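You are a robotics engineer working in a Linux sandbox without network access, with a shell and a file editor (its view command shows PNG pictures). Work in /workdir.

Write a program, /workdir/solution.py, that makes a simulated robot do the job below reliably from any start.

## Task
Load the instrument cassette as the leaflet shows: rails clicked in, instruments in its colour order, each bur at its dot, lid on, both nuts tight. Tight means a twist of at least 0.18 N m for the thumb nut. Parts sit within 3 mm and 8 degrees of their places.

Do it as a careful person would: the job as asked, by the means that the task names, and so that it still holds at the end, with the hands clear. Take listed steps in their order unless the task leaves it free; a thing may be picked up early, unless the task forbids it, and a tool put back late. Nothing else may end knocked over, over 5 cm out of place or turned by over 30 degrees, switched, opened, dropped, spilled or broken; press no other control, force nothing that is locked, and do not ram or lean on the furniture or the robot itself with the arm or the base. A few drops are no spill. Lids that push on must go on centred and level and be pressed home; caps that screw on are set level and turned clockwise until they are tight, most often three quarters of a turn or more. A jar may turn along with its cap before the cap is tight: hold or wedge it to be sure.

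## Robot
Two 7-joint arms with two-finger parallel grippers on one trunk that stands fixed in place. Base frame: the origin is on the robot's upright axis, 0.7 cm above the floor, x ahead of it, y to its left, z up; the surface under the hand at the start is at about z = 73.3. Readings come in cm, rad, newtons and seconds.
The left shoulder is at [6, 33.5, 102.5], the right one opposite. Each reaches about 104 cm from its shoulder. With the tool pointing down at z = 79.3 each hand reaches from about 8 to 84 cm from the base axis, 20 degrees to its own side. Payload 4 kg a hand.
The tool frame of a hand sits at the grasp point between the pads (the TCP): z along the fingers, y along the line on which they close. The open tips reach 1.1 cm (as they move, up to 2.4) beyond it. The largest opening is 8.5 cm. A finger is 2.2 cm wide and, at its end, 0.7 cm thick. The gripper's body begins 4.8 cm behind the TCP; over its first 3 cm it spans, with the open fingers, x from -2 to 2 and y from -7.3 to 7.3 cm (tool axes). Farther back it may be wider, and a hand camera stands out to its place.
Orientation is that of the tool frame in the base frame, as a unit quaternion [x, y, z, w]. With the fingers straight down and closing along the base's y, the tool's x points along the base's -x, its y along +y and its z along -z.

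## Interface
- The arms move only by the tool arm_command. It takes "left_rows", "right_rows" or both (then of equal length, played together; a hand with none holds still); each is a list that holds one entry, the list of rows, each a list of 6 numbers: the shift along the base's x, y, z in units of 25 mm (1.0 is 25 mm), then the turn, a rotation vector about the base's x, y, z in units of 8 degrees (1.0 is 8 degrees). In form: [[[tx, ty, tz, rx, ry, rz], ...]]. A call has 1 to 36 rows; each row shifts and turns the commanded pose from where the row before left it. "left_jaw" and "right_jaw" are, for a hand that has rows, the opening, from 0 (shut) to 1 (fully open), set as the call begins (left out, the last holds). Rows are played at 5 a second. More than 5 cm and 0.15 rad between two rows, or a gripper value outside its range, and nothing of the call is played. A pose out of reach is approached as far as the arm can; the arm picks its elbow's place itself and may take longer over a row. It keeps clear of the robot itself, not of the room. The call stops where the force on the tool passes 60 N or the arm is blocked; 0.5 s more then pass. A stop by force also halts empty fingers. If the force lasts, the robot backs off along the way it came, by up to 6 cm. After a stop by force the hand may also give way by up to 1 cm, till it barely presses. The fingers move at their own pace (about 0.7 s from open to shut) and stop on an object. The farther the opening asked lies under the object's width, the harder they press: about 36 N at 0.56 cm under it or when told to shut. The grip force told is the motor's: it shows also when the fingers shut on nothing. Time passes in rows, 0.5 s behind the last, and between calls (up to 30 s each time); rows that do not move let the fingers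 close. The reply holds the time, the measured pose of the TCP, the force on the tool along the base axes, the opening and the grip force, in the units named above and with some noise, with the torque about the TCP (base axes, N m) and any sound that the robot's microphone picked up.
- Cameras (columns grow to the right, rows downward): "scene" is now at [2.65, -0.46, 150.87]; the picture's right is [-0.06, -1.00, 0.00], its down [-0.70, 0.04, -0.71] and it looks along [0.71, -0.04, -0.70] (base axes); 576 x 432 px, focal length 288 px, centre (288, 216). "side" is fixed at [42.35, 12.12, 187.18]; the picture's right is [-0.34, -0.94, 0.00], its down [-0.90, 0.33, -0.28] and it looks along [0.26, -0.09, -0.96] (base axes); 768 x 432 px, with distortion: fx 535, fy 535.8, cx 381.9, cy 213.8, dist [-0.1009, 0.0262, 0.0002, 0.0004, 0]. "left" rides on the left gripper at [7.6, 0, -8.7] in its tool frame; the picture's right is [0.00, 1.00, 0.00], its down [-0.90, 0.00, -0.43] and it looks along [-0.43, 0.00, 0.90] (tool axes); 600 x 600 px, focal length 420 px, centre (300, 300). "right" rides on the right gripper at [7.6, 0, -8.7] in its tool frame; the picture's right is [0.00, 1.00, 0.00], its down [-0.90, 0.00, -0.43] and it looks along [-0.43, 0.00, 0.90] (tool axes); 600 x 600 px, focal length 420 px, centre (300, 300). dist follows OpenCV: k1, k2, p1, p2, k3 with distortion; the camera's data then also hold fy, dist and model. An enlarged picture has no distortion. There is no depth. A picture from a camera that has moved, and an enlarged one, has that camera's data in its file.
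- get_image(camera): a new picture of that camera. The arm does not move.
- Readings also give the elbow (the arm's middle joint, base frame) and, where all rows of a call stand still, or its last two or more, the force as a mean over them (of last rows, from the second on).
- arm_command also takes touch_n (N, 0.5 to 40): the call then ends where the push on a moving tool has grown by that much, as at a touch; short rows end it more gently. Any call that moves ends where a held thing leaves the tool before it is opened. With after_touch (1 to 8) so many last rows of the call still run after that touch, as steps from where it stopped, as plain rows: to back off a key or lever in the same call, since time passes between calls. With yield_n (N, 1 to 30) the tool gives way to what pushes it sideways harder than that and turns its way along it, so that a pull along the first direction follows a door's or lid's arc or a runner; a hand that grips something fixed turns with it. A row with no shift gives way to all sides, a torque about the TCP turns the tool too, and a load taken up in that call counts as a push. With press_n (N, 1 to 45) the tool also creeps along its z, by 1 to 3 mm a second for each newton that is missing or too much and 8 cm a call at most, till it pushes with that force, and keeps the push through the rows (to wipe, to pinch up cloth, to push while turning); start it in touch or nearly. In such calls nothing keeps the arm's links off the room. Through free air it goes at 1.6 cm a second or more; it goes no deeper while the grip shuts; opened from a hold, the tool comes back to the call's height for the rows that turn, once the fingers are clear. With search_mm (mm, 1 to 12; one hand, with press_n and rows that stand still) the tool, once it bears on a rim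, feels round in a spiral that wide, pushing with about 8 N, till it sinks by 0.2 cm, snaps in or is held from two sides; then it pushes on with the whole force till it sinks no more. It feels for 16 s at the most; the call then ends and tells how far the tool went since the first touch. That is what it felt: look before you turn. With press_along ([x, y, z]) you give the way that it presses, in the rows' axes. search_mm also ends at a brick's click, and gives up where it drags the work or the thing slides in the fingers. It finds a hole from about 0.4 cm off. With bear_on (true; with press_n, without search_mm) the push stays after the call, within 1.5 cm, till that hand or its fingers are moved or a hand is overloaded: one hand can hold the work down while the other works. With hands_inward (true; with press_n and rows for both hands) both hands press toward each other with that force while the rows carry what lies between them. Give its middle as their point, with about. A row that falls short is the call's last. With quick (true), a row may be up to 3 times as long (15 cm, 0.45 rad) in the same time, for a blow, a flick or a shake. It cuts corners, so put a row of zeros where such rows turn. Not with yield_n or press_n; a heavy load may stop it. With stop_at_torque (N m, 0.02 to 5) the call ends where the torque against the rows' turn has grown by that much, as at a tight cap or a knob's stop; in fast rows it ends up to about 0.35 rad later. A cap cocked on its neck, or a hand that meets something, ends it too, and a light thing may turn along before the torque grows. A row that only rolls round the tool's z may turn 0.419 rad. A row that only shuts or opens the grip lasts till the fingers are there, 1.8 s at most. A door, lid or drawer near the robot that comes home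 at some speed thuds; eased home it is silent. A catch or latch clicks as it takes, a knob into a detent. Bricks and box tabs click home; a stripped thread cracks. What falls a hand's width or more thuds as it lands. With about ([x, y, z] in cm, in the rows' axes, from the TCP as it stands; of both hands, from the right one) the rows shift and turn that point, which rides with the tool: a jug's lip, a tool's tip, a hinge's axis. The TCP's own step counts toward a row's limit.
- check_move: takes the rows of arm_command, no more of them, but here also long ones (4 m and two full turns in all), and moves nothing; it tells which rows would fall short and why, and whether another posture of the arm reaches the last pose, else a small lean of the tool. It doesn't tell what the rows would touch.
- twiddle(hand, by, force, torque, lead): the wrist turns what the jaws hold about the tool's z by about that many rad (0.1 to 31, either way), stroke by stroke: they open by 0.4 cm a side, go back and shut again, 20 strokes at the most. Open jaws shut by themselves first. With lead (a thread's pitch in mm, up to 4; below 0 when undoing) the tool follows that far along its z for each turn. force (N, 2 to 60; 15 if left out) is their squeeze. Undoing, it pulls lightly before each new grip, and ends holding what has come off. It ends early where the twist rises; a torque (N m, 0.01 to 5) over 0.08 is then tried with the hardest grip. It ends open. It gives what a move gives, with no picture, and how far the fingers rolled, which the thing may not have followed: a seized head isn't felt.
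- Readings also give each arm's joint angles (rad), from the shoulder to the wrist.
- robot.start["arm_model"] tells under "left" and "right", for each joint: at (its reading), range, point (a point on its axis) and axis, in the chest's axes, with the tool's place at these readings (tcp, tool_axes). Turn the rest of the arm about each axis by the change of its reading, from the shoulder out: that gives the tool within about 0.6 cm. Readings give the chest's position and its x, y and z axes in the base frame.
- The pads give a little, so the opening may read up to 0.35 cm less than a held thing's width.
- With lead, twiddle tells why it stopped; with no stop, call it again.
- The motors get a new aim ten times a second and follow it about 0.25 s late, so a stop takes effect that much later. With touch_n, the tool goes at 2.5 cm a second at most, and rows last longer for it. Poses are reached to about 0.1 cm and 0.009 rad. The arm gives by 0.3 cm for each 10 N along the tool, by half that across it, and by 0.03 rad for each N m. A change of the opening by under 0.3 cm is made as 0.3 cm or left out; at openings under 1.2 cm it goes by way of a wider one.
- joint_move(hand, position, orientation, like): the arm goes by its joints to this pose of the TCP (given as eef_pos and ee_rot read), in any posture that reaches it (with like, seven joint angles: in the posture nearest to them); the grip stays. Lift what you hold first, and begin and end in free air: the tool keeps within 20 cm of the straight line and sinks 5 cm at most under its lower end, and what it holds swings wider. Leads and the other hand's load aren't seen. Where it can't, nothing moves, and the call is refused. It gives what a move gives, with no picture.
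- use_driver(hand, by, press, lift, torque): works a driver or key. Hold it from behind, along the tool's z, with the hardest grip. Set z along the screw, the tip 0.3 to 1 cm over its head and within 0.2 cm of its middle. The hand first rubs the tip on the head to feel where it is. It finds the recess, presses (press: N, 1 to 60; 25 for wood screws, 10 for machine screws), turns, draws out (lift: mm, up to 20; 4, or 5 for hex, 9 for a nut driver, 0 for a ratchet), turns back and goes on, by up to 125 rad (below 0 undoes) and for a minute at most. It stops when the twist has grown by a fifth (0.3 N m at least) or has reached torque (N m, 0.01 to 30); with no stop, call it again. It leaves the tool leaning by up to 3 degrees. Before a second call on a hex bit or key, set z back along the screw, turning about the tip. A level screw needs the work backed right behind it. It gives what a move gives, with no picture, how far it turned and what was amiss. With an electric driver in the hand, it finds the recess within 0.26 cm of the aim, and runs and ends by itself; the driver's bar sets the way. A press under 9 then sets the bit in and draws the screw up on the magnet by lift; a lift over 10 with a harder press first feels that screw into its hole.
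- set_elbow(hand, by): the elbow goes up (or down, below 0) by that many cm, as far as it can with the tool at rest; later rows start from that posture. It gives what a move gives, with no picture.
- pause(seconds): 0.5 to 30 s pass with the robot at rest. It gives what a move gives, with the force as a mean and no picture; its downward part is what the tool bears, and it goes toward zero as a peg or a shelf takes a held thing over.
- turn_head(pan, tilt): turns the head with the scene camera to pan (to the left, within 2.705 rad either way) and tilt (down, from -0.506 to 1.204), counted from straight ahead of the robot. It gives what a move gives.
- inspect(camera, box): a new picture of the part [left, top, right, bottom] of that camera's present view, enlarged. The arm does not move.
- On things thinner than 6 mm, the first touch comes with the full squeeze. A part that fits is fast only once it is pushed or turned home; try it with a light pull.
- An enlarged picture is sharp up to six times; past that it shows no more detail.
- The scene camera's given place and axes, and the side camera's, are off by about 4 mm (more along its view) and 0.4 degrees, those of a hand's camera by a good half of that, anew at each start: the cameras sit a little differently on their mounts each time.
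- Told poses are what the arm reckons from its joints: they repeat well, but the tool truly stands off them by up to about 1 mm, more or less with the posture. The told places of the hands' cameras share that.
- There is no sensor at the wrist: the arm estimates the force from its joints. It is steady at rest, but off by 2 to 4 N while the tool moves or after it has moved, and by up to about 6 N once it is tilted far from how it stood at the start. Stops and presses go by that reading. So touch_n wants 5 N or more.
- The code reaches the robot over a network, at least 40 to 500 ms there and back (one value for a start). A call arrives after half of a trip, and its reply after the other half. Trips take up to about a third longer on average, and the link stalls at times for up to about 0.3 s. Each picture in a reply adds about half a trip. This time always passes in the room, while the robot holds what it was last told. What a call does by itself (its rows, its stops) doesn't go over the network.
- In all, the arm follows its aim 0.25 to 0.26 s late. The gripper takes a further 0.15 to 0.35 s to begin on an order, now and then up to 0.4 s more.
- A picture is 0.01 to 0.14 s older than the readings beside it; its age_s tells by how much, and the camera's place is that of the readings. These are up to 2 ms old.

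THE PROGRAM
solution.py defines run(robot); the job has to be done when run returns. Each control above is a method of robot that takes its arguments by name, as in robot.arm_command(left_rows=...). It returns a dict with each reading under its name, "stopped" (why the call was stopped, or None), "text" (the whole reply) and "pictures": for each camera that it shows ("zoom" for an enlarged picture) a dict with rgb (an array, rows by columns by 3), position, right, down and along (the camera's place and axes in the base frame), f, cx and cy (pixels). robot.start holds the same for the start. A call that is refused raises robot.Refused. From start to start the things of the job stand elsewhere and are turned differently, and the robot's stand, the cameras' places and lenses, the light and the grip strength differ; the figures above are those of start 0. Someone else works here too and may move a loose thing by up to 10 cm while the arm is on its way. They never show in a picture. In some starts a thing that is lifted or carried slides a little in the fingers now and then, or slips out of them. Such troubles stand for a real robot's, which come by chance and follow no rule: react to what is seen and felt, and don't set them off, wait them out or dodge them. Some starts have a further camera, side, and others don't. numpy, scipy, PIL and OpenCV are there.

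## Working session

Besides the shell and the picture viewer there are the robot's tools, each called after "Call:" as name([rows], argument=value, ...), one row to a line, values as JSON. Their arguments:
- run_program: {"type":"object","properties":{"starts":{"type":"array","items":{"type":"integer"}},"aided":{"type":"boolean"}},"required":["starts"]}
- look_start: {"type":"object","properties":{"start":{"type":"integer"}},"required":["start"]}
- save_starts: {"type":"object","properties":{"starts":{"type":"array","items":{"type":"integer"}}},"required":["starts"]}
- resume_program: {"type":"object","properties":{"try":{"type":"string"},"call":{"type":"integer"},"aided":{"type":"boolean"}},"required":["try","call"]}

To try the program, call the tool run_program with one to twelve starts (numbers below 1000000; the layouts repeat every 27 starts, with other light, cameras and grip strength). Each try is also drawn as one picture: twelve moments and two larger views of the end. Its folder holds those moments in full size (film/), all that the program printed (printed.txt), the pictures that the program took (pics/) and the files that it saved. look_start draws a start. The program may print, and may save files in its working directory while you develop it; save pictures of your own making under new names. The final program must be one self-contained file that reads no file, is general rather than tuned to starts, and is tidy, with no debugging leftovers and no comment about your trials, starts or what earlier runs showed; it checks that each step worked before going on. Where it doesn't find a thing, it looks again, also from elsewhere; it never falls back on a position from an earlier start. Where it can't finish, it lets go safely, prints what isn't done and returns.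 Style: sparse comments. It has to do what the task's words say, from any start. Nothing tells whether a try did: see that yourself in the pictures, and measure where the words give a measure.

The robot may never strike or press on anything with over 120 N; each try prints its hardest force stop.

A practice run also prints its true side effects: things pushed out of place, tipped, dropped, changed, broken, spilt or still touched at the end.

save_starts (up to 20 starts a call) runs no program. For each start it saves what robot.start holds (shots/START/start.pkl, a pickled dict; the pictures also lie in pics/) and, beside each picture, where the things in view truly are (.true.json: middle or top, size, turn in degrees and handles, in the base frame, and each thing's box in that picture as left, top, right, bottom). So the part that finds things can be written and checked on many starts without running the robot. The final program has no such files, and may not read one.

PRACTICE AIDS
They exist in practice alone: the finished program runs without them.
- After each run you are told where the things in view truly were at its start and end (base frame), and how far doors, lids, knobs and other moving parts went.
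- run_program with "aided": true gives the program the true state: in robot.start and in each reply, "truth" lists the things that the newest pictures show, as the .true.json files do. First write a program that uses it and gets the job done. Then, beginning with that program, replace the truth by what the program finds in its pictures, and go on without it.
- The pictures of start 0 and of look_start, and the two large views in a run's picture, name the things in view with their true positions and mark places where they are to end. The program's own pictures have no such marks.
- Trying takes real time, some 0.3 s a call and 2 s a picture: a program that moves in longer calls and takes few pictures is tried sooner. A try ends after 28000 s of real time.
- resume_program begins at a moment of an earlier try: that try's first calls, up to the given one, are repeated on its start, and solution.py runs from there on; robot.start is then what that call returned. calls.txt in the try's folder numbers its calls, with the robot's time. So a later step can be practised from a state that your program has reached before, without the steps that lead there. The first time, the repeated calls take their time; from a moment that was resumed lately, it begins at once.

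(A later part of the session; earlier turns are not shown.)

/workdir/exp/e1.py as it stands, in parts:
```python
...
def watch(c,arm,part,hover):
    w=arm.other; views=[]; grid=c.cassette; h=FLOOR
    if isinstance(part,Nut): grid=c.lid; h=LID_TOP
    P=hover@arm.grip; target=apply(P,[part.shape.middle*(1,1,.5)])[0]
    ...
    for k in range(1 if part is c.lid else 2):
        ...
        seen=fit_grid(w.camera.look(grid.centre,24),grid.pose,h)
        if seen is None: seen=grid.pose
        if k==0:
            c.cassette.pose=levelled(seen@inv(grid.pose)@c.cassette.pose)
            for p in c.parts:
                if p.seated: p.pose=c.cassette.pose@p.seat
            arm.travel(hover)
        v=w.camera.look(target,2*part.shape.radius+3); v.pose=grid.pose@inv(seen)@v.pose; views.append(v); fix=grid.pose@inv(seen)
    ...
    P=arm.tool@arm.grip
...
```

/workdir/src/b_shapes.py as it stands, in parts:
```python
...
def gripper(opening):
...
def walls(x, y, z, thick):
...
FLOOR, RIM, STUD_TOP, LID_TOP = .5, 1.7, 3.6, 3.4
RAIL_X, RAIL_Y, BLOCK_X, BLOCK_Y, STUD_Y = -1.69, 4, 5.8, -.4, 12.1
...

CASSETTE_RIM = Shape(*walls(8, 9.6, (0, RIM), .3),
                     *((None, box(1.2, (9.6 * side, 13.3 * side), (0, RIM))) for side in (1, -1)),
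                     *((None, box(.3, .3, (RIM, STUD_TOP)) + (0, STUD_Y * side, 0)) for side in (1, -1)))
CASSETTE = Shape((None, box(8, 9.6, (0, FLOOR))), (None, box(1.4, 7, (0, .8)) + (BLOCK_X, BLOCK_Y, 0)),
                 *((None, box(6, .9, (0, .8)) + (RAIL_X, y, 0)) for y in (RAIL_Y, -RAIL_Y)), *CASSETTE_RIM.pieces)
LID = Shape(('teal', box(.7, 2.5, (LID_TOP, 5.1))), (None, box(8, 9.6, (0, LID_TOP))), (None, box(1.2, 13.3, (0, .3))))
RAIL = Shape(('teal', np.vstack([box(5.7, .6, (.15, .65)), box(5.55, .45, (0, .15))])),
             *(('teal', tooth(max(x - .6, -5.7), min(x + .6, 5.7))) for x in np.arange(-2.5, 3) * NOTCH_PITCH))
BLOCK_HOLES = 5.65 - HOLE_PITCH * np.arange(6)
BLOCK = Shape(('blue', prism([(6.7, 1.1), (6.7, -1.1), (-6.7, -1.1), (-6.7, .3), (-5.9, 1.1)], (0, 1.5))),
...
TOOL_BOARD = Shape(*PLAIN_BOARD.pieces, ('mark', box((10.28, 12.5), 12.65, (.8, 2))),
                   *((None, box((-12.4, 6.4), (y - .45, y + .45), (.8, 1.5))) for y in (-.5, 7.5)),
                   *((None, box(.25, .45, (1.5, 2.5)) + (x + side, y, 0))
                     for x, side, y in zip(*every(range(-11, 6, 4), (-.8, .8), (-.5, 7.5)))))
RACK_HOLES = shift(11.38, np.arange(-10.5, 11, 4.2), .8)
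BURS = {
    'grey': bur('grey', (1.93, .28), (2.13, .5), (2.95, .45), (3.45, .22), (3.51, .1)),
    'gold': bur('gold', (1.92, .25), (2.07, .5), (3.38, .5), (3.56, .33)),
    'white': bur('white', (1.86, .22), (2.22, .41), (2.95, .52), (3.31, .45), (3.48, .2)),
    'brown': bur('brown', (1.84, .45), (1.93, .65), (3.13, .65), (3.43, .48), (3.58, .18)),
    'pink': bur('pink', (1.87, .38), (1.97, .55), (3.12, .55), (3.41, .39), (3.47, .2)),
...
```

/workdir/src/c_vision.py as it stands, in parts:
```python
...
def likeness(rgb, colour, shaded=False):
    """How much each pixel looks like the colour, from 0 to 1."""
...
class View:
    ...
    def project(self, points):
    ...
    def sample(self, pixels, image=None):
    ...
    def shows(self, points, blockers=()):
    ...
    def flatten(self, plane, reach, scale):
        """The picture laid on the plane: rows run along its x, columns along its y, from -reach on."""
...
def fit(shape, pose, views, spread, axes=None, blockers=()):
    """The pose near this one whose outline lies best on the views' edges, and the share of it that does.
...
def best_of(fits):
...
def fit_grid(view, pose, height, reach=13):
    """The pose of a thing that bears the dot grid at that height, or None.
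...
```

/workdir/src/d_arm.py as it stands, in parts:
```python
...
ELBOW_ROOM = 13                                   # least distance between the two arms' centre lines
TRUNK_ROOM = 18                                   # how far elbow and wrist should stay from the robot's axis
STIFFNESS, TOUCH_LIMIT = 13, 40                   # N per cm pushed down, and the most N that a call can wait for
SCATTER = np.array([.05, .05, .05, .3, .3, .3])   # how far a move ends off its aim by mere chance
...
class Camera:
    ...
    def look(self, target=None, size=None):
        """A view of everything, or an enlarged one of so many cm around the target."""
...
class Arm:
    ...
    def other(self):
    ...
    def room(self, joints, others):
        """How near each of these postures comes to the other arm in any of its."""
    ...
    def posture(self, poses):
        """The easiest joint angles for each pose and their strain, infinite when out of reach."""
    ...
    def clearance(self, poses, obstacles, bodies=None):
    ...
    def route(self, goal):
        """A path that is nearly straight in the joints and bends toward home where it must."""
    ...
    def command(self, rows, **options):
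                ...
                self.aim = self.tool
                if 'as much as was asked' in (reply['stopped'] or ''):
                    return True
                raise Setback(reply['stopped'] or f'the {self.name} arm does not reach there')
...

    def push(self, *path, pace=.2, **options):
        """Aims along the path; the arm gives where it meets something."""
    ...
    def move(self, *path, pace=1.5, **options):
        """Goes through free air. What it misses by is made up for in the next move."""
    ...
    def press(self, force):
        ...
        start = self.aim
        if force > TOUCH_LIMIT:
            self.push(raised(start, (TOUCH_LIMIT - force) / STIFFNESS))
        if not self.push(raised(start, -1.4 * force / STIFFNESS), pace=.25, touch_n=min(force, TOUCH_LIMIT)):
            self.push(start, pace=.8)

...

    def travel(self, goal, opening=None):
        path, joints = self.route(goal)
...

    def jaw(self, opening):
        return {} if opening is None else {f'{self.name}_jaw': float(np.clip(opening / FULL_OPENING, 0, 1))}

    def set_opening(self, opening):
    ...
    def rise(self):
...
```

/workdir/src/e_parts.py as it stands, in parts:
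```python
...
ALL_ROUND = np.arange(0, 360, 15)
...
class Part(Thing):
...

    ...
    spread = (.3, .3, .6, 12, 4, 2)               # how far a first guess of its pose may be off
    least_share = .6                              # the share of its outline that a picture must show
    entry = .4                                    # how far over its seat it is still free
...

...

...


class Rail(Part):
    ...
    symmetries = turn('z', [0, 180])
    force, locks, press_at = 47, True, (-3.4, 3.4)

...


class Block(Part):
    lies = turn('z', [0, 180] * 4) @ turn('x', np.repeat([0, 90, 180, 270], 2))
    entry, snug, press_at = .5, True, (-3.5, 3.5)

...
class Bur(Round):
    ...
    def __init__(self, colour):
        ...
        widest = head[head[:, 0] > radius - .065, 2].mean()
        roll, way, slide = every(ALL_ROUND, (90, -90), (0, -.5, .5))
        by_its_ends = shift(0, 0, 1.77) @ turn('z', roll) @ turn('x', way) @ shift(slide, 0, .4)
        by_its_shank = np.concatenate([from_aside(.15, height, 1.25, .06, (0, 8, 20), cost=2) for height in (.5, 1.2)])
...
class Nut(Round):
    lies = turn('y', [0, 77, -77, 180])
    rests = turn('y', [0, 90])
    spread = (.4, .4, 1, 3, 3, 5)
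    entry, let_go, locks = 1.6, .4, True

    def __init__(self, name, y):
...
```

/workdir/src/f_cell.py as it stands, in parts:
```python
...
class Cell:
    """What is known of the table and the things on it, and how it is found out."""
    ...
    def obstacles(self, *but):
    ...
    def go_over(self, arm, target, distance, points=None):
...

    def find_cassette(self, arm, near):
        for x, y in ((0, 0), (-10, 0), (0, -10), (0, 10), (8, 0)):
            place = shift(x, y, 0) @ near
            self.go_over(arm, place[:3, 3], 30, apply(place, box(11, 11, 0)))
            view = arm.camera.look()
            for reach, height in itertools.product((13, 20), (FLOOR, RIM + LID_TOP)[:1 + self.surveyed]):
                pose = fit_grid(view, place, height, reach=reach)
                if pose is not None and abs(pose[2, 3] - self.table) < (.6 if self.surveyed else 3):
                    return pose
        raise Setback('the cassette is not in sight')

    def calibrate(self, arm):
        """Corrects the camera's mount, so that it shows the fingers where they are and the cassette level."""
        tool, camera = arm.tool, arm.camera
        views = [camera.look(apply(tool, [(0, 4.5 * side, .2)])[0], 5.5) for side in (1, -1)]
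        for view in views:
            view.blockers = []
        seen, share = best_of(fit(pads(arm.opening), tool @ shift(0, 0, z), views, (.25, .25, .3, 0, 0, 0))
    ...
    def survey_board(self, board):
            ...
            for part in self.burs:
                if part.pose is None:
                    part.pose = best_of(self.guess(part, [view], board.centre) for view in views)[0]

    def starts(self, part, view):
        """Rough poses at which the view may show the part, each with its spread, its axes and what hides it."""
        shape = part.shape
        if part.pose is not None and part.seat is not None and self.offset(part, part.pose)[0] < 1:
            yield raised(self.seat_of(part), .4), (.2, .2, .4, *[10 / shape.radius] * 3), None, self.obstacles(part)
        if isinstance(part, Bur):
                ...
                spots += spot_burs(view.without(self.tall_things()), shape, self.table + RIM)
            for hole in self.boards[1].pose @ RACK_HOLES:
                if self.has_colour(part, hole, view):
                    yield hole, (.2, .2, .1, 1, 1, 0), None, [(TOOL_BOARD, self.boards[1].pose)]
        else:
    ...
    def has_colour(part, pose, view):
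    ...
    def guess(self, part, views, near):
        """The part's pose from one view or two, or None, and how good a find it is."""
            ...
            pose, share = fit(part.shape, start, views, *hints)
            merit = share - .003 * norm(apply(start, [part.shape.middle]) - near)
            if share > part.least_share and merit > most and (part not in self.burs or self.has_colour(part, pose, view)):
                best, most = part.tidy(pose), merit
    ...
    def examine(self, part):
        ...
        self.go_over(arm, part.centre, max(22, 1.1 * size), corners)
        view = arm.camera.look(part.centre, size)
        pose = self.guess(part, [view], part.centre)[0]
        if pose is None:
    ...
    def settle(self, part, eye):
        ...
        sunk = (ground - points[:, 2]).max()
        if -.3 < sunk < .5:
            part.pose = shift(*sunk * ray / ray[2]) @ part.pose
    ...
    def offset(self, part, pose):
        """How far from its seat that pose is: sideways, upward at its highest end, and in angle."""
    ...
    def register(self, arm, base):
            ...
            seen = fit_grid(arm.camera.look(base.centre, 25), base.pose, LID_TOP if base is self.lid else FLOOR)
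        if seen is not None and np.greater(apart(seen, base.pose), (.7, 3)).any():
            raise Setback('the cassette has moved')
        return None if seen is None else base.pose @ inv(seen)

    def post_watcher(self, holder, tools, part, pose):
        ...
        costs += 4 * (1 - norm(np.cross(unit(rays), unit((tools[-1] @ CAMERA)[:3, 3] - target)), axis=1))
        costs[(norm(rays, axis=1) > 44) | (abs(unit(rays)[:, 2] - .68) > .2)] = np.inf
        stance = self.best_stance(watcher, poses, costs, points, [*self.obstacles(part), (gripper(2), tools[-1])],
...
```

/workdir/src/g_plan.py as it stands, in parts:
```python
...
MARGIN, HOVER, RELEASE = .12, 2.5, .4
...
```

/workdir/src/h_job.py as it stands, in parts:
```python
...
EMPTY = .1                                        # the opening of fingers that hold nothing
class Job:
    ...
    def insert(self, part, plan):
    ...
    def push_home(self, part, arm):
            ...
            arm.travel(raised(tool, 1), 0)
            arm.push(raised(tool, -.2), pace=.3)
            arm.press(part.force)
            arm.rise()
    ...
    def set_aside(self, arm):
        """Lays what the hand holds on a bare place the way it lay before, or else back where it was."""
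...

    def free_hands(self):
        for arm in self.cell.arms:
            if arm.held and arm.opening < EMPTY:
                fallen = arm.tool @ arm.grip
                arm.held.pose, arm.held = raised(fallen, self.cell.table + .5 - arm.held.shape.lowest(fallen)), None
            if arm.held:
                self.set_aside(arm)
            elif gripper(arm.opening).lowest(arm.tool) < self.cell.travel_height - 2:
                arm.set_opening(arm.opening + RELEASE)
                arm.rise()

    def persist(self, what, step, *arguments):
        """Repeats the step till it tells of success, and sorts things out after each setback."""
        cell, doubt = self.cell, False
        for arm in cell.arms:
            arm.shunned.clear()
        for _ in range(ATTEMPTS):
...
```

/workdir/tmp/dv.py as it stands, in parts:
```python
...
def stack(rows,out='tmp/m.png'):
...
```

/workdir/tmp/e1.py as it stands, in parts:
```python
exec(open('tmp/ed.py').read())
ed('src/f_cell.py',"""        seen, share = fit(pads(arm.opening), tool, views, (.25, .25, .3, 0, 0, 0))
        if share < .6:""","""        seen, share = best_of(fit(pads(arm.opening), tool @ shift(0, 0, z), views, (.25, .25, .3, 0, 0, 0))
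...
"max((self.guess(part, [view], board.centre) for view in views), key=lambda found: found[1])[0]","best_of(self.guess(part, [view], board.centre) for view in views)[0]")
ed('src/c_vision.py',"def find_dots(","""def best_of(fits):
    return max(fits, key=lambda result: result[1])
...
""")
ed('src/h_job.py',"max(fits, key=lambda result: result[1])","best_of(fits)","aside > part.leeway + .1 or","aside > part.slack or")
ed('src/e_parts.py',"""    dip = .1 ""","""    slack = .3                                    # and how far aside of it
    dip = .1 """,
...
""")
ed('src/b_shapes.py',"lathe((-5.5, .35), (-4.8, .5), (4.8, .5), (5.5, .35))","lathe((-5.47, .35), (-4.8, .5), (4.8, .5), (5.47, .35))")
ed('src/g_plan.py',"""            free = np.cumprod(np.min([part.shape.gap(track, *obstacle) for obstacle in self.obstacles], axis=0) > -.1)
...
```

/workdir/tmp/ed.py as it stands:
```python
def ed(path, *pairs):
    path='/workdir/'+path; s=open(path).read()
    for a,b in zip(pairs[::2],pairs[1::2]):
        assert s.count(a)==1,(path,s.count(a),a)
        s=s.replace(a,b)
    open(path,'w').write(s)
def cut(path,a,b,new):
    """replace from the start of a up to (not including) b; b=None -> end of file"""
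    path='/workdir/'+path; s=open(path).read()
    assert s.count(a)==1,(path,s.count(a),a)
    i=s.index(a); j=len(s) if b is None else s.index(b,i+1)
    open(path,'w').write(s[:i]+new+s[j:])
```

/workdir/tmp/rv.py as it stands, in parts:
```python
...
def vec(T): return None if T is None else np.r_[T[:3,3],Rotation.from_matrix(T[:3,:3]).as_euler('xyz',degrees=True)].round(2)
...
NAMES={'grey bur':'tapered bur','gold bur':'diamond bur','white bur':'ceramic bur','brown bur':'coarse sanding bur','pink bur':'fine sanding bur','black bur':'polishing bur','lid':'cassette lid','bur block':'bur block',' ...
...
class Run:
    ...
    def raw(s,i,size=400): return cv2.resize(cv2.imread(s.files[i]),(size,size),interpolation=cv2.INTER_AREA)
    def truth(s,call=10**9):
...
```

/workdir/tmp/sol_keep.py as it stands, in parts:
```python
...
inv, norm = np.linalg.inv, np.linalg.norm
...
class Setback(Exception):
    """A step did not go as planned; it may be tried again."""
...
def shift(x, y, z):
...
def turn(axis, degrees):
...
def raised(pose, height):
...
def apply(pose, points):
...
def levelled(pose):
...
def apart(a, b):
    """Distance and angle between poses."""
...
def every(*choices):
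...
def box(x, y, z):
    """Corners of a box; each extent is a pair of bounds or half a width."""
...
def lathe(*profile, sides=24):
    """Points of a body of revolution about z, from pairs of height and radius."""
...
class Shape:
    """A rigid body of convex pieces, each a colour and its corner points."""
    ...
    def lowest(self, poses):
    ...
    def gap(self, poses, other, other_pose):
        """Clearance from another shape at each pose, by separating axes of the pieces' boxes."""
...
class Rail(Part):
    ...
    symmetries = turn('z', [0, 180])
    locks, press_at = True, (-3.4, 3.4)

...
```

```bash
cd /workdir && cp -r src tmp/src_017 && cat > tmp/e2.py <<'E'
exec(open('tmp/ed.py').read())
ed('src/d_arm.py',
"STIFFNESS, TOUCH_LIMIT = 13, 40                   # N per cm pushed down, and the most N that a call can wait for",
"STIFFNESS = 13                                    # N per cm pushed down",
"""                if 'as much as was asked' in (reply['stopped'] or ''):
""","""                if 'touch_n' in options and 'the force on the tool' in (reply['stopped'] or ''):
""",
"""        if force > TOUCH_LIMIT:
            self.push(raised(start, (TOUCH_LIMIT - force) / STIFFNESS))
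        if not self.push(raised(start, -1.4 * force / STIFFNESS), pace=.25, touch_n=min(force, TOUCH_LIMIT)):
""","""        if not self.push(raised(start, -1.4 * force / STIFFNESS), pace=.25, touch_n=force):
""")
cut('src/d_arm.py',"    def travel(self","    def jaw(self",'''    def crowding(self, goal):
        """How far the way to the goal reaches into the other arm's room."""
        path, joints = self.route(goal)
        return max(0, 2 - self.clearance(path[10:], self.other.obstacles()).min(),
                   ELBOW_ROOM - self.room(joints, self.other.joints).min())

    def follow_route(self, goal, opening=None):
        self.cell.last_goal = self, goal
        self.move(*self.route(goal)[0], pace=3 if self.held else 4.5, **self.jaw(opening))

    def travel(self, goal, opening=None):
        """Goes to the goal. The other arm makes way, and this one first if it has the other hemmed in."""
        if self.crowding(goal):
            own, others = (arm.crowding(arm.home) + 3 * arm.posture(arm.home[None])[1][0] for arm in (self, self.other))
            if own < others - .5:
                self.follow_route(self.home)
            self.other.follow_route(self.other.home)
        self.follow_route(goal, opening)

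''')
ed('src/e_parts.py',"    force, locks, press_at = 47, True, (-3.4, 3.4)","    locks, press_at = True, (-3.4, 3.4)",
"    least_share = .6 ","    steady = False                                # whether it is seldom found other than upright\n    least_share = .6 ",
"    entry, snug, press_at = .5, True, (-3.5, 3.5)","    entry, steady, snug, press_at = .5, True, True, (-3.5, 3.5)",
"""    lies = turn('y', [0, 77, -77, 180])
    rests = turn('y', [0, 90])
    spread = (.4, .4, 1, 3, 3, 5)
    entry, let_go, locks = 1.6, .4, True
""","""    lies = np.concatenate([turn('y', [0, 180]), turn('z', np.arange(0, 360, 20)) @ turn('y', 77)])
    rests = turn('y', [0, 90])
    spread = (.4, .4, 1, 3, 3, 7)
    entry, let_go, steady, locks = 1.6, .4, True, True
""",
"""        roll, way, slide = every(ALL_ROUND, (90, -90), (0, -.5, .5))
""","""        lies_level = colour != 'white'
        roll, way, slide = every(ALL_ROUND, (90, -90), (0, -.5, .5) * lies_level)
""")
ed('src/b_shapes.py',"RACK_HOLES = shift(11.38, np.arange(-10.5, 11, 4.2), .8)\n","",
"""CASSETTE_RIM = Shape(*walls(8, 9.6, (0, RIM), .3),
                     *((None, box(1.2, (9.6 * side, 13.3 * side), (0, RIM))) for side in (1, -1)),
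                     *((None, box(.3, .3, (RIM, STUD_TOP)) + (0, STUD_Y * side, 0)) for side in (1, -1)))
CASSETTE = Shape((None, box(8, 9.6, (0, FLOOR))), (None, box(1.4, 7, (0, .8)) + (BLOCK_X, BLOCK_Y, 0)),
                 *((None, box(6, .9, (0, .8)) + (RAIL_X, y, 0)) for y in (RAIL_Y, -RAIL_Y)), *CASSETTE_RIM.pieces)
""","""CASSETTE = Shape((None, box(8, 9.6, (0, FLOOR))), (None, box(1.4, 7, (0, .8)) + (BLOCK_X, BLOCK_Y, 0)),
                 *((None, box(6, .9, (0, .8)) + (RAIL_X, y, 0)) for y in (RAIL_Y, -RAIL_Y)),
                 *walls(8, 9.6, (0, RIM), .3),
                 *((None, box(1.2, (9.6 * side, 13.3 * side), (0, RIM))) for side in (1, -1)),
                 *((None, box(.3, .3, (RIM, STUD_TOP)) + (0, STUD_Y * side, 0)) for side in (1, -1)))
""")
open('src/c_vision.py','a').write('''

def spot_upright(view, shape, board):
    """Poses at which this bur may stand in the board's rack: at the six holes, and where its colour stands out."""
    poses = board @ shift(*every(11.38 + .3 * np.arange(-3, 4), .3 * np.arange(-42, 43), .8))
    heads = view.project(apply(poses, shape.centres[:1])).reshape(7, -1, 2)
    like = likeness(view.sample(heads), shape.pieces[0][0])
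    score = ndimage.gaussian_filter(like, 1) - ndimage.gaussian_filter(like, (1, 4))
    score[3, 7::14] += .2
    return poses[((score == ndimage.maximum_filter(score, (7, 5))) & (score > .15)).ravel()]
''')
cut('src/f_cell.py',"    def find_cassette(self","    def calibrate(",'''    def find_cassette(self, arm, near):
        """Looks around till it has measured the cassette, or its lid on it, from right above."""
        places = [shift(x, y, 0) @ near for x, y in ((0, 0), (-10, 0), (0, -10), (0, 10), (8, 0))] * 2
        for _ in range(len(places)):
            place = places.pop(0)
            self.go_over(arm, place[:3, 3], 30, apply(place, box(11, 11, 0)))
            view = arm.camera.look()
            for reach, height in itertools.product((13, 20), (FLOOR, RIM + LID_TOP)[:1 + self.surveyed]):
                pose = fit_grid(view, place, height, reach=reach)
                if pose is not None and abs(pose[2, 3] - self.table) < (.6 if self.surveyed else 3):
                    if apart(pose, place)[0] < 2:
                        return pose
                    places.insert(0, levelled(pose))
                    break
        raise Setback('the cassette is not in sight')

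''')
ed('src/f_cell.py',
"for hole in self.boards[1].pose @ RACK_HOLES:\n                if self.has_colour(part, hole, view):\n                    yield hole, (.2, .2, .1, 1, 1, 0)",
"for pose in spot_upright(view, shape, self.boards[1].pose):\n                if self.has_colour(part, pose, view):\n                    yield pose, (.2, .2, .1, 1.5, 1.5, 0)",
"""                    part.pose = best_of(self.guess(part, [view], board.centre) for view in views)[0]
""","""                    part.pose = best_of(self.guess(part, [view], board.centre) for view in views)[0]
                    self.settle(part, view.eye, 1.5)
""",
"""            merit = share - .003 * norm(apply(start, [part.shape.middle]) - near)
""","""            oddness = max(0, abs(part.shape.lowest(pose) - self.table - .4) - .8) + (part.steady and pose[2, 2] < .8)
            merit = share - .003 * norm(apply(start, [part.shape.middle]) - near) - .07 * min(oddness, 2)
""",
"""            if part.pose is None:
                return False
        self.settle(part, view.eye)
        return True

    def settle(self, part, eye):
        \"\"\"Moves the part along the line of sight onto the table or a board, if it nearly lies on one.\"\"\"
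""","""        self.settle(part, view.eye, .5)
        return part.pose is not None

    def settle(self, part, eye, most):
        \"\"\"Moves the part along the line of sight onto the table or a board, by so much at most.\"\"\"
        if part.pose is None:
            return
""","        if -.3 < sunk < .5:","        if -.3 < sunk < most:",
"""        view = arm.camera.look(part.centre, size)
        pose = self.guess""","""        view, board = arm.camera.look(part.centre, size), self.boards[1]
        if part in self.burs and part.shape.gap(part.pose[None], TOOL_BOARD, board.pose)[0] < 3:
            seen = fit(TOOL_BOARD, board.pose, [arm.camera.look()], (.4, .4, .02, 0, 0, 1), shift(*part.centre))
            board.pose = best_of([seen, (board.pose, .65)])[0]
        pose = self.guess""",
"""        if seen is not None and np.greater(apart(seen, base.pose), (.7, 3)).any():
            raise Setback('the cassette has moved')
        return None if seen is None else base.pose @ inv(seen)
""","""        if seen is None:
            return None
        if norm((seen - base.pose)[:2, 3]) > .65 or np.greater(apart(seen, base.pose), (1.2, 3)).any():
            raise Setback('the cassette has moved')
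        return base.pose @ inv(seen)
""",
"""        costs[(norm(rays, axis=1) > 44)""","""        costs += np.maximum(0, (watcher.side * tools[:, 1, 3]).max() - watcher.side * poses[:, 1, 3]) / 20
        costs[(norm(rays, axis=1) > 44)""")
ed('src/h_job.py',"""            arm.push(raised(tool, -.2), pace=.3)
            arm.press""","""            arm.push(raised(tool, -.5), pace=.3)
            arm.press""")
cut('src/h_job.py',"    def free_hands(self","    def persist(",'''    def free_hands(self):
        cell = self.cell
        for arm in cell.arms:
            if part := arm.held:
                pose = arm.tool @ arm.grip
                if arm.opening < EMPTY:
                    part.pose, arm.held = raised(pose, cell.table + .5 - part.shape.lowest(pose)), None
                elif part.seat is not None and np.less(cell.offset(part, pose)[:2], (.6, part.entry + cell.fast)).all():
                    self.let_go(arm)
                else:
                    self.set_aside(arm)
            if gripper(arm.opening).lowest(arm.tool) < cell.travel_height - 2:
                arm.set_opening(arm.opening + RELEASE)
                arm.rise()

''')
E
python3 tmp/e2.py && ./build.sh final && cat > tmp/i5.py <<'E'
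exec(open('tmp/rv.py').read())
# upright spotter on all surveys
for d in sorted(glob.glob('runs/01[67]_*')):
    R=Run(d[5:]); n=[n for n,f in enumerate(R.F) if f.get('spread')==(.15,.15,.02,0,0,.4)]
    if not n: continue
    f=R.F[n[0]]; board=f['out'][0]; views=[R.view(v) for v in f['views']]; T=R.truth(f['call']); out=[]
    for c in BURS:
        b=Bur(c); t=T.get(NAMES[b.name],[None])[0]
        P=[p for v in views for p in spot_upright(v,b.shape,board) if Cell.has_colour(b,p,v)]
        if t and t['tilt']<20: out.append(f"{c}:{len(P)}/{min([norm(p[:2,3]-t['centre'][:2]) for p in P],default=9):.2f}")
        elif P: out.append(f'({c}:{len(P)})')
    print(d[5:],*out)
E
python3 tmp/i5.py
```

```text
016_start0 (grey:1) (white:7) brown:2/0.29 pink:1/0.36
016_start10 grey:7/0.30 brown:2/0.23 (pink:1)
016_start11 (grey:4) brown:2/0.32 pink:1/0.40
016_start13 (grey:1)
016_start17 (grey:5) (brown:2) (black:1)
016_start2 (grey:2) pink:1/0.33 (black:2)
016_start4 (grey:4) pink:1/0.21 black:3/0.23
016_start5 (grey:1) gold:1/0.09
016_start7 grey:7/0.36 white:1/0.32 black:2/0.11
016_start8 (grey:6) white:1/0.25 (brown:2) black:4/0.21
017_start13 (grey:1) (white:2)
017_start35 (grey:3) white:2/0.30 (brown:2) (pink:1) black:3/0.27
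017_start39 (white:1) brown:2/0.78
017_start41 grey:3/0.25
017_start42 (grey:6) white:1/0.21 brown:2/0.23 (black:1)
017_start45 white:3/0.25
017_start48 grey:1/0.41
017_start49 grey:2/0.29
017_start50 grey:2/0.27 gold:0/9.00 white:1/0.26
017_start51 grey:1/0.17 (pink:1) (black:1)
017_start52 grey:3/0.33 (white:5) black:2/0.27
017_start53 (white:7) brown:2/0.27 pink:1/0.33
```

```bash
cd /workdir && cat > tmp/e2.py <<'E'
exec(open('tmp/ed.py').read())
ed('src/c_vision.py',"""    score[3, 7::14] += .2
    return poses[((score == ndimage.maximum_filter(score, (7, 5))) & (score > .15)).ravel()]
""","""    likely = (score == ndimage.maximum_filter(score, 7)) & (score > .2)
    likely[3, 7::14] = True
    return poses[likely.ravel()]
""")
E
python3 tmp/e2.py; python3 tmp/i5.py | tail -12; cat > tmp/i4.py <<'E'
exec(open('tmp/rv.py').read())
R=Run('017_start50')
f=[f for n,f in enumerate(R.F) if f.get('spread')==(.15,.15,.02,0,0,.4)][0]
print(vec(f['out'][0]),R.truth(f['call'])['diamond bur'][0]['centre'])
cv2.imwrite('tmp/m.png',np.hstack([R.raw(v['id'],600) for v in f['views']]))
E
python3 tmp/i4.py
```

```text
017_start13 (grey:3) (white:2)
017_start35 (grey:3) white:2/0.30 (brown:2) (pink:1) black:5/0.27
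017_start39 (white:1) brown:2/0.78
017_start41 grey:4/0.25
017_start42 (grey:6) white:1/0.21 brown:4/0.09 (black:1)
017_start45 white:4/0.14
017_start48 grey:3/0.24
017_start49 grey:3/0.29
017_start50 grey:4/0.27 gold:0/9.00 white:1/0.26
017_start51 grey:3/0.17 (pink:1)
017_start52 grey:4/0.33 (white:5) black:3/0.27
017_start53 (white:7) brown:4/0.17 pink:2/0.10
[ 68.43 -29.52  74.62   0.     0.     2.23] [78.8, -41.3, 77.2]
```

View /workdir/tmp/m.png

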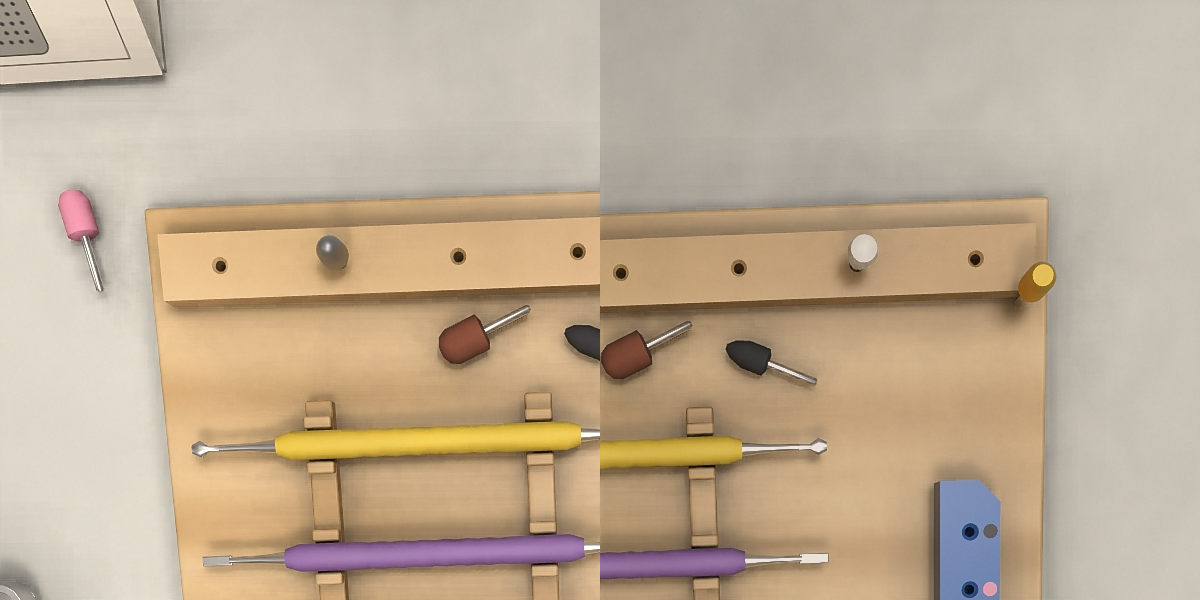

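```bash
cd /workdir && cat > tmp/e2.py <<'E'
exec(open('tmp/ed.py').read())
ed('src/c_vision.py',"np.arange(-3, 4), .3 * np.arange(-42, 43), .8))","np.arange(-7, 8), .3 * np.arange(-46, 47), .8))",
".reshape(7, -1, 2)",".reshape(15, -1, 2)","likely[3, 7::14]","likely[7, 11::14]","stand in the board's rack: at the six holes,","stand at the board's rack: in its six holes,")
E
python3 tmp/e2.py; python3 tmp/i5.py | tail -12; cat > tmp/i4.py <<'E'
exec(open('tmp/rv.py').read())
for d in ['017_start39','017_start42','017_start53','016_start0','016_start11']:
    R=Run(d)
    for f in [f for n,f in enumerate(R.F) if f.get('spread')==(.15,.15,.02,0,0,.4)][:2]:
        b=Bur('brown'); board=f['out'][0]; t=R.truth(f['call'])
        print(d,vec(board),[(x['centre'],x['yaw']) for x in t.get('cassette right board',[])],apply(inv(board),[t['coarse sanding bur'][0]['centre']]))
        for v in f['views']:
            v=R.view(v); print('  ',v.eye,[(inv(board)@p)[:2,3] for p in spot_upright(v,b.shape,board) if Cell.has_colour(b,p,v)])
E
python3 tmp/i4.py
```

```text
017_start13 (grey:2) (white:10) (pink:1)
017_start35 (grey:4) white:9/0.30 (brown:2) (pink:1) black:5/0.21
017_start39 (white:15) brown:2/0.18 (pink:1)
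017_start41 grey:5/0.25
017_start42 (grey:7) white:9/0.21 brown:4/0.09 (pink:1) (black:1)
017_start45 (grey:3) white:14/0.14
017_start48 grey:3/0.24 (white:9)
017_start49 grey:4/0.29 (white:8)
017_start50 grey:5/0.27 gold:1/0.31 white:10/0.26
017_start51 grey:3/0.17 (white:9) (brown:2) (pink:1) (black:1)
017_start52 grey:5/0.33 (white:14) black:5/0.15
017_start53 (grey:1) (gold:2) (white:16) brown:4/0.17 pink:2/0.10
017_start39 [ 62.19 -35.11  73.36   0.     0.     1.82] [([62.2, -34.9, 74.3], -88.0)] [[11.25  1.26  2.64]]
   [ 62.29 -35.11 119.96] [array([11.08,  1.2 ])]
   [ 62.29 -35.11 119.96] [array([11.08,  1.2 ])]
017_start39 [ 62.18 -35.09  73.36   0.     0.     1.72] [([62.2, -34.9, 74.3], -88.0)] [[11.26  1.25  2.64]]
   [ 62.34 -35.13 119.91] [array([11.08,  1.2 ])]
   [ 62.34 -35.13 119.91] [array([11.08,  1.2 ])]
017_start42 [ 63.49 -30.6   73.79   0.     0.    -6.31] [] [[11.15  2.04  2.61]]
   [ 64.99 -30.54 120.44] [array([11.08,  2.1 ]), array([11.38,  2.1 ])]
   [ 64.99 -30.54 120.45] [array([11.08,  2.1 ]), array([11.38,  2.1 ])]
017_start53 [ 63.63 -33.23  73.89   0.     0.    -4.19] [([63.6, -33.4, 74.8], -94.0)] [[11.16  1.95  2.51]]
   [ 65.6  -33.91 121.06] [array([11.08,  2.1 ]), array([11.38,  2.1 ])]
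   [ 65.6  -33.91 121.06] [array([11.08,  1.8 ]), array([11.38,  2.1 ])]
016_start0 [ 68.02 -27.99  73.34   0.     0.    -7.63] [] [[11.17  2.3   2.56]]
   [ 67.19 -28.1  120.24] [array([11.08,  2.1 ]), array([11.38,  2.1 ])]
   [ 67.18 -28.1  120.24] [array([11.08,  2.1 ]), array([11.38,  2.1 ])]
016_start11 [ 65.53 -27.19  73.05   0.     0.    -0.66] [] [[11.15  2.32  2.65]]
   [ 65.02 -26.56 120.06] [array([11.08,  2.1 ]), array([11.38,  2.1 ])]
   [ 65.03 -26.57 120.06] [array([11.08,  2.1 ]), array([11.38,  2.1 ])]
```

```bash
cd /workdir && cat > tmp/i6.py <<'E'
exec(open('tmp/rv.py').read())
ims=[]
for d in ['017_start39','017_start53']:
    R=Run(d)
    f=[f for n,f in enumerate(R.F) if f.get('spread')==(.15,.15,.02,0,0,.4)][0]
    t=R.truth(f['call'])['cassette right board'][0]; board=f['out'][0].copy(); board[:2,3]=t['centre'][:2]
    ids=[f['views'][0]['id']]+sorted({v['id'] for g in R.F if 'shape' in g and g['shape'][0][0] in BURS and g['call']>150 and g['call']<(400 if d[-2:]=='39' else 999) for v in g['views']})
    k=0
    for i in ids:
        v=R.view(i); e=apply(inv(board),[v.eye])[0]
        ys=np.arange(-12,12.1,.25); ok=v.shows(apply(board,np.c_[ys*0+9.6,ys,ys*0+2]))&v.shows(apply(board,np.c_[ys*0+13,ys,ys*0+2]))
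        if ok.sum()<12: continue
        xs=np.arange(9,14.5,.01); X,Y=np.meshgrid(xs,ys[ok])
        p=np.median(v.sample(v.project(apply(board,np.stack([X,Y,X*0+2],-1).reshape(-1,3))).reshape(*X.shape,2)),axis=0)
        g=ndimage.gaussian_filter1d(norm(np.gradient(p,axis=0),axis=1),2)
        pk=np.flatnonzero((g==ndimage.maximum_filter1d(g,15))&(g>.006))
        print(d,i,e,[(round(xs[j],2),round(float(g[j]),3)) for j in pk])
E
python3 tmp/i6.py | sed 's/np.float64//g' | head -30
```

```text
017_start39 10 [ 0.08 -0.22 46.6 ] [((9.53), 0.023), ((9.74), 0.018), ((10.0), 0.097), ((12.2), 0.044), ((13.01), 0.024), ((13.18), 0.007)]
017_start39 120 [19.91  5.18 23.34] [((9.39), 0.038), ((9.66), 0.034), ((9.78), 0.037), ((10.07), 0.132), ((12.28), 0.125), ((12.68), 0.017), ((12.91), 0.009), ((13.22), 0.017), ((13.32), 0.015), ((13.88), 0.117)]
017_start39 150 [20.32 -6.52 22.9 ] [((9.15), 0.012), ((9.42), 0.006), ((9.81), 0.03), ((10.08), 0.108), ((12.3), 0.107), ((12.73), 0.013), ((13.01), 0.007), ((13.27), 0.021), ((13.77), 0.135)]
017_start53 10 [ 2.03 -0.37 47.18] [((9.68), 0.026), ((9.86), 0.012), ((10.07), 0.09), ((12.28), 0.043), ((12.68), 0.006), ((13.15), 0.024), ((13.35), 0.009)]
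017_start53 127 [-2.67 14.07  7.71] [((10.05), 0.083), ((11.19), 0.006), ((11.35), 0.008), ((12.24), 0.035)]
017_start53 167 [11.09  2.15 24.86] [((9.98), 0.026), ((10.12), 0.104), ((12.32), 0.05), ((13.38), 0.046)]
017_start53 168 [21.48 -1.57 24.82] [((9.62), 0.007), ((9.76), 0.007), ((9.87), 0.007), ((10.11), 0.018), ((11.21), 0.008), ((12.31), 0.082), ((12.76), 0.031), ((13.03), 0.009), ((13.32), 0.017), ((13.91), 0.037), ((14.11), 0.022), ((14.28), 0.017), ((14.45), 0.025)]
017_start53 169 [ 6.64 -3.66 16.84] [((9.18), 0.008), ((9.29), 0.017), ((9.66), 0.012), ((9.85), 0.017), ((10.11), 0.065), ((10.46), 0.014), ((10.68), 0.009), ((10.96), 0.007), ((11.27), 0.008), ((11.67), 0.008), ((12.3), 0.024), ((12.53), 0.023), ((12.95), 0.045), ((13.5), 0.006), ((14.07), 0.006), ((14.32), 0.084), ((14.49), 0.103)]
017_start53 195 [11.1  10.41 24.76] [((9.98), 0.025), ((10.11), 0.12), ((12.31), 0.058), ((13.37), 0.06), ((13.66), 0.006)]
017_start53 196 [ 2.54 17.29 24.78] [((9.62), 0.035), ((10.12), 0.163), ((11.02), 0.007), ((12.32), 0.057), ((12.91), 0.073)]
017_start53 197 [ 4.38 14.44 16.57] [((9.19), 0.007), ((9.46), 0.016), ((9.59), 0.01), ((10.08), 0.074), ((10.67), 0.006), ((11.06), 0.026), ((11.17), 0.009), ((11.25), 0.009), ((11.51), 0.007), ((11.93), 0.008), ((12.14), 0.006), ((12.29), 0.017), ((12.74), 0.066)]
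017_start53 209 [ -1.55 -12.34   8.94] [((10.03), 0.112), ((12.24), 0.048)]
```

```bash
cd /workdir && cat > tmp/i6.py <<'E'
exec(open('tmp/rv.py').read())
def prof(v,board,axis,rng,other,z,thr=.03):
    s=np.arange(*rng,.01); S,O=np.meshgrid(s,other)
    P=np.stack([S,O,S*0+z] if axis=='x' else [O,S,S*0+z],-1)
    ok=v.shows(apply(board,P[:,0]))&v.shows(apply(board,P[:,-1]))
    if ok.sum()<3: return None
    P=P[ok]; p=np.median(v.sample(v.project(apply(board,P.reshape(-1,3))).reshape(*P.shape[:2],2)),axis=0)
    g=ndimage.gaussian_filter1d(norm(np.gradient(p,axis=0),axis=1),2)
    return ' '.join(f'{s[j]:.2f}'+'*'*int(g[j]>.07) for j in np.flatnonzero((g==ndimage.maximum_filter1d(g,15))&(g>thr)))
for d in sorted(glob.glob('runs/01[67]_*')):
    R=Run(d[5:])
    f=[f for n,f in enumerate(R.F) if f.get('spread')==(.15,.15,.02,0,0,.4)][0]
    t=R.truth(f['call']+30).get('cassette right board')
    if not t: continue
    board=f['out'][0].copy(); print(d, (board[:2,3]-t[0]['centre'][:2])); board[:2,3]=t[0]['centre'][:2]
    a,b=[R.view(v) for v in f['views']]
    print('  board y',prof(a,board,'y',(13,14),np.arange(3,9),.8),'|',prof(b,board,'y',(-14,-13),np.arange(5,9),.8),'  rack y',prof(a,board,'y',(12,12.9),np.arange(10.4,12,.2),2),'|',prof(b,board,'y',(-12.9,-12),np.arange(10.4,12,.2),2),
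      ' ribs y',prof(a,board,'y',(-1.3,.4),np.arange(6.05,6.3,.05),1.5),'|',prof(a,board,'y',(6.6,8.4),np.arange(6.05,6.3,.05),1.5),' x',prof(a,board,'x',(5.4,7),np.arange(-.7,-.3,.1),1.5))
E
python3 tmp/i6.py | head -40
```

```text
runs/016_start7 [ 0.09 -0.2 ]
  board y  |    rack y 12.58 | -12.57  ribs y  | 6.86 6.98  x 5.65* 5.78* 6.12 6.61
runs/017_start39 [-0.01 -0.21]
  board y  |    rack y 12.50 |   ribs y -1.01 -0.13 | 6.81 6.93  x 5.48* 5.59* 5.91 6.44
runs/017_start41 [-0.04 -0.11]
  board y  |    rack y  |   ribs y -0.05 | 6.90 7.02  x 5.48 5.60*
runs/017_start53 [0.03 0.17]
  board y  |    rack y  |   ribs y -0.02 | 6.93 7.05  x 5.53* 5.65* 5.98 6.52
```

```bash
cd /workdir && cat > tmp/i6.py <<'E'
exec(open('tmp/rv.py').read())
H=Shape(('mark', box((10.1, 12.3), 12.55, (.8, 2))),*(('mark',lathe((2,.2))+(11.2,y,0)) for y in np.arange(-10.5,11,4.2)))
acc={z:[] for z in (.8,1.5,2,2.5)}
for d in sorted(glob.glob('runs/01[67]_*')):
    R=Run(d[5:])
    n=[n for n,f in enumerate(R.F) if f.get('spread')==(.15,.15,.02,0,0,.4)][0]; f=R.F[n]
    views=[R.view(v) for v in f['views']]
    P,s=fit(H,f['out'][0],views,(.15,.25,.02,0,0,.4),f['out'][0]@shift(11,0,2))
    print(d[5:],vec(inv(f['out'][0])@P)[[0,1,5]],round(s,2),end='; ')
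    for z in acc:
        a,b=[v.flatten(raised(P,z),15,50) for v in views]
        m=np.where(a>0,a,b); m[m<=0]=np.nan; acc[z].append(m.astype(np.float16))
M={z:np.nan_to_num(np.nanmean(np.float32(acc[z]),0)) for z in acc}
def edges(z,axis,rng,other):
    I=M[z] if axis=='x' else M[z].swapaxes(0,1)
    k=lambda v:int((v+15)*50)
    p=I[k(rng[0]):k(rng[1]),k(other[0]):k(other[1])].mean(1); g=norm(np.gradient(p,axis=0),axis=1)
    print('\n',z,axis,other,[(round(rng[0]+j/50,2),round(float(g[j]),3)) for j in np.flatnonzero((g==ndimage.maximum_filter1d(g,7))&(g>.008)).tolist()],end='')
edges(.8,'y',(12.5,14.5),(5,9));edges(.8,'y',(-14.5,-12.5),(5,9));edges(.8,'x',(12.8,14.5),(-9,9))
edges(2,'y',(11.5,13.2),(10.4,12));edges(2,'y',(-13.2,-11.5),(10.4,12));edges(2,'x',(9,13),(7.5,9))
edges(1.5,'y',(-2,1),(6.1,6.4));edges(1.5,'y',(6,9),(6.1,6.4));edges(1.5,'x',(5,7.5),(-.7,-.3))
edges(2.5,'y',(-2,1),(5.5,5.7));edges(2.5,'y',(6,9),(5.5,5.7));edges(2.5,'x',(3,7.5),(-.7,-.3))
cv2.imwrite('tmp/m.png',np.uint8(np.clip(M[1.5][850:,:][::-1,::-1,::-1]*190,0,255)))
E
python3 tmp/i6.py 2>&1 | grep -v Warn | head -40
```

```text
  M={z:np.nan_to_num(np.nanmean(np.float32(acc[z]),0)) for z in acc}
016_start0 [-0.03  0.13  0.06] 0.95; 016_start10 [-0.08  0.05  0.05] 0.92; 016_start11 [-0.05  0.11 -0.02] 0.97; 016_start13 [-0.04  0.15  0.02] 0.93; 016_start17 [-0.06  0.11  0.09] 0.97; 016_start2 [-0.04  0.11  0.07] 0.98; 016_start4 [-0.06  0.11  0.08] 0.91; 016_start5 [-0.05  0.13 -0.02] 0.95; 016_start7 [-0.02  0.17  0.11] 0.94; 016_start8 [-0.03  0.1  -0.04] 0.94; 017_start13 [-0.02 -0.19  0.16] 0.95; 017_start35 [-0.05  0.12 -0.  ] 0.91; 017_start39 [-0.07  0.11  0.05] 0.98; 017_start41 [-0.05  0.12  0.05] 0.97; 017_start42 [-0.02  0.12  0.01] 0.9; 017_start45 [-0.08 -0.25  0.13] 0.99; 017_start48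 [-0.07  0.11  0.08] 0.95; 017_start49 [-0.07  0.12  0.12] 0.95; 017_start50 [-0.05  0.16 -0.01] 0.92; 017_start51 [-0.02  0.16  0.15] 0.97; 017_start52 [-0.09  0.12 -0.01] 0.97; 017_start53 [-0.04 -0.17  0.06] 0.9; 
 0.8 y (5, 9) [(13.36, 0.043), (13.66, 0.009)]
 0.8 y (5, 9) [(-13.74, 0.009), (-13.28, 0.037)]
 0.8 x (-9, 9) [(12.96, 0.015), (13.24, 0.009), (13.46, 0.037), (13.64, 0.015)]
 2 y (10.4, 12) [(12.6, 0.057), (12.76, 0.008), (13.0, 0.045)]
 2 y (10.4, 12) [(-13.0, 0.038), (-12.8, 0.012), (-12.58, 0.044)]
 2 x (7.5, 9) [(9.66, 0.033), (9.82, 0.025), (10.1, 0.166), (12.3, 0.126), (12.62, 0.018), (12.9, 0.009)]
 1.5 y (6.1, 6.4) [(-1.02, 0.039), (-0.92, 0.055), (-0.06, 0.059), (0.08, 0.032)]
 1.5 y (6.1, 6.4) [(6.7, 0.011), (6.9, 0.078), (7.02, 0.093), (7.9, 0.027), (8.0, 0.033), (8.18, 0.008)]
 1.5 x (-0.7, -0.3) [(5.0, 0.008), (5.56, 0.156), (5.68, 0.175), (6.0, 0.064), (6.22, 0.016), (6.54, 0.064), (6.82, 0.017)]
 2.5 y (5.5, 5.7) [(-1.0, 0.028), (-0.9, 0.026), (-0.04, 0.051), (0.1, 0.029)]
 2.5 y (5.5, 5.7) [(6.74, 0.043), (6.94, 0.08), (7.86, 0.022), (7.98, 0.013), (8.44, 0.008)]
 2.5 x (-0.7, -0.3) [(3.9, 0.05), (4.0, 0.099), (4.36, 0.201), (4.46, 0.147), (5.46, 0.156), (5.56, 0.188), (5.88, 0.067), (6.1, 0.016), (6.4, 0.051), (6.66, 0.017)]
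```

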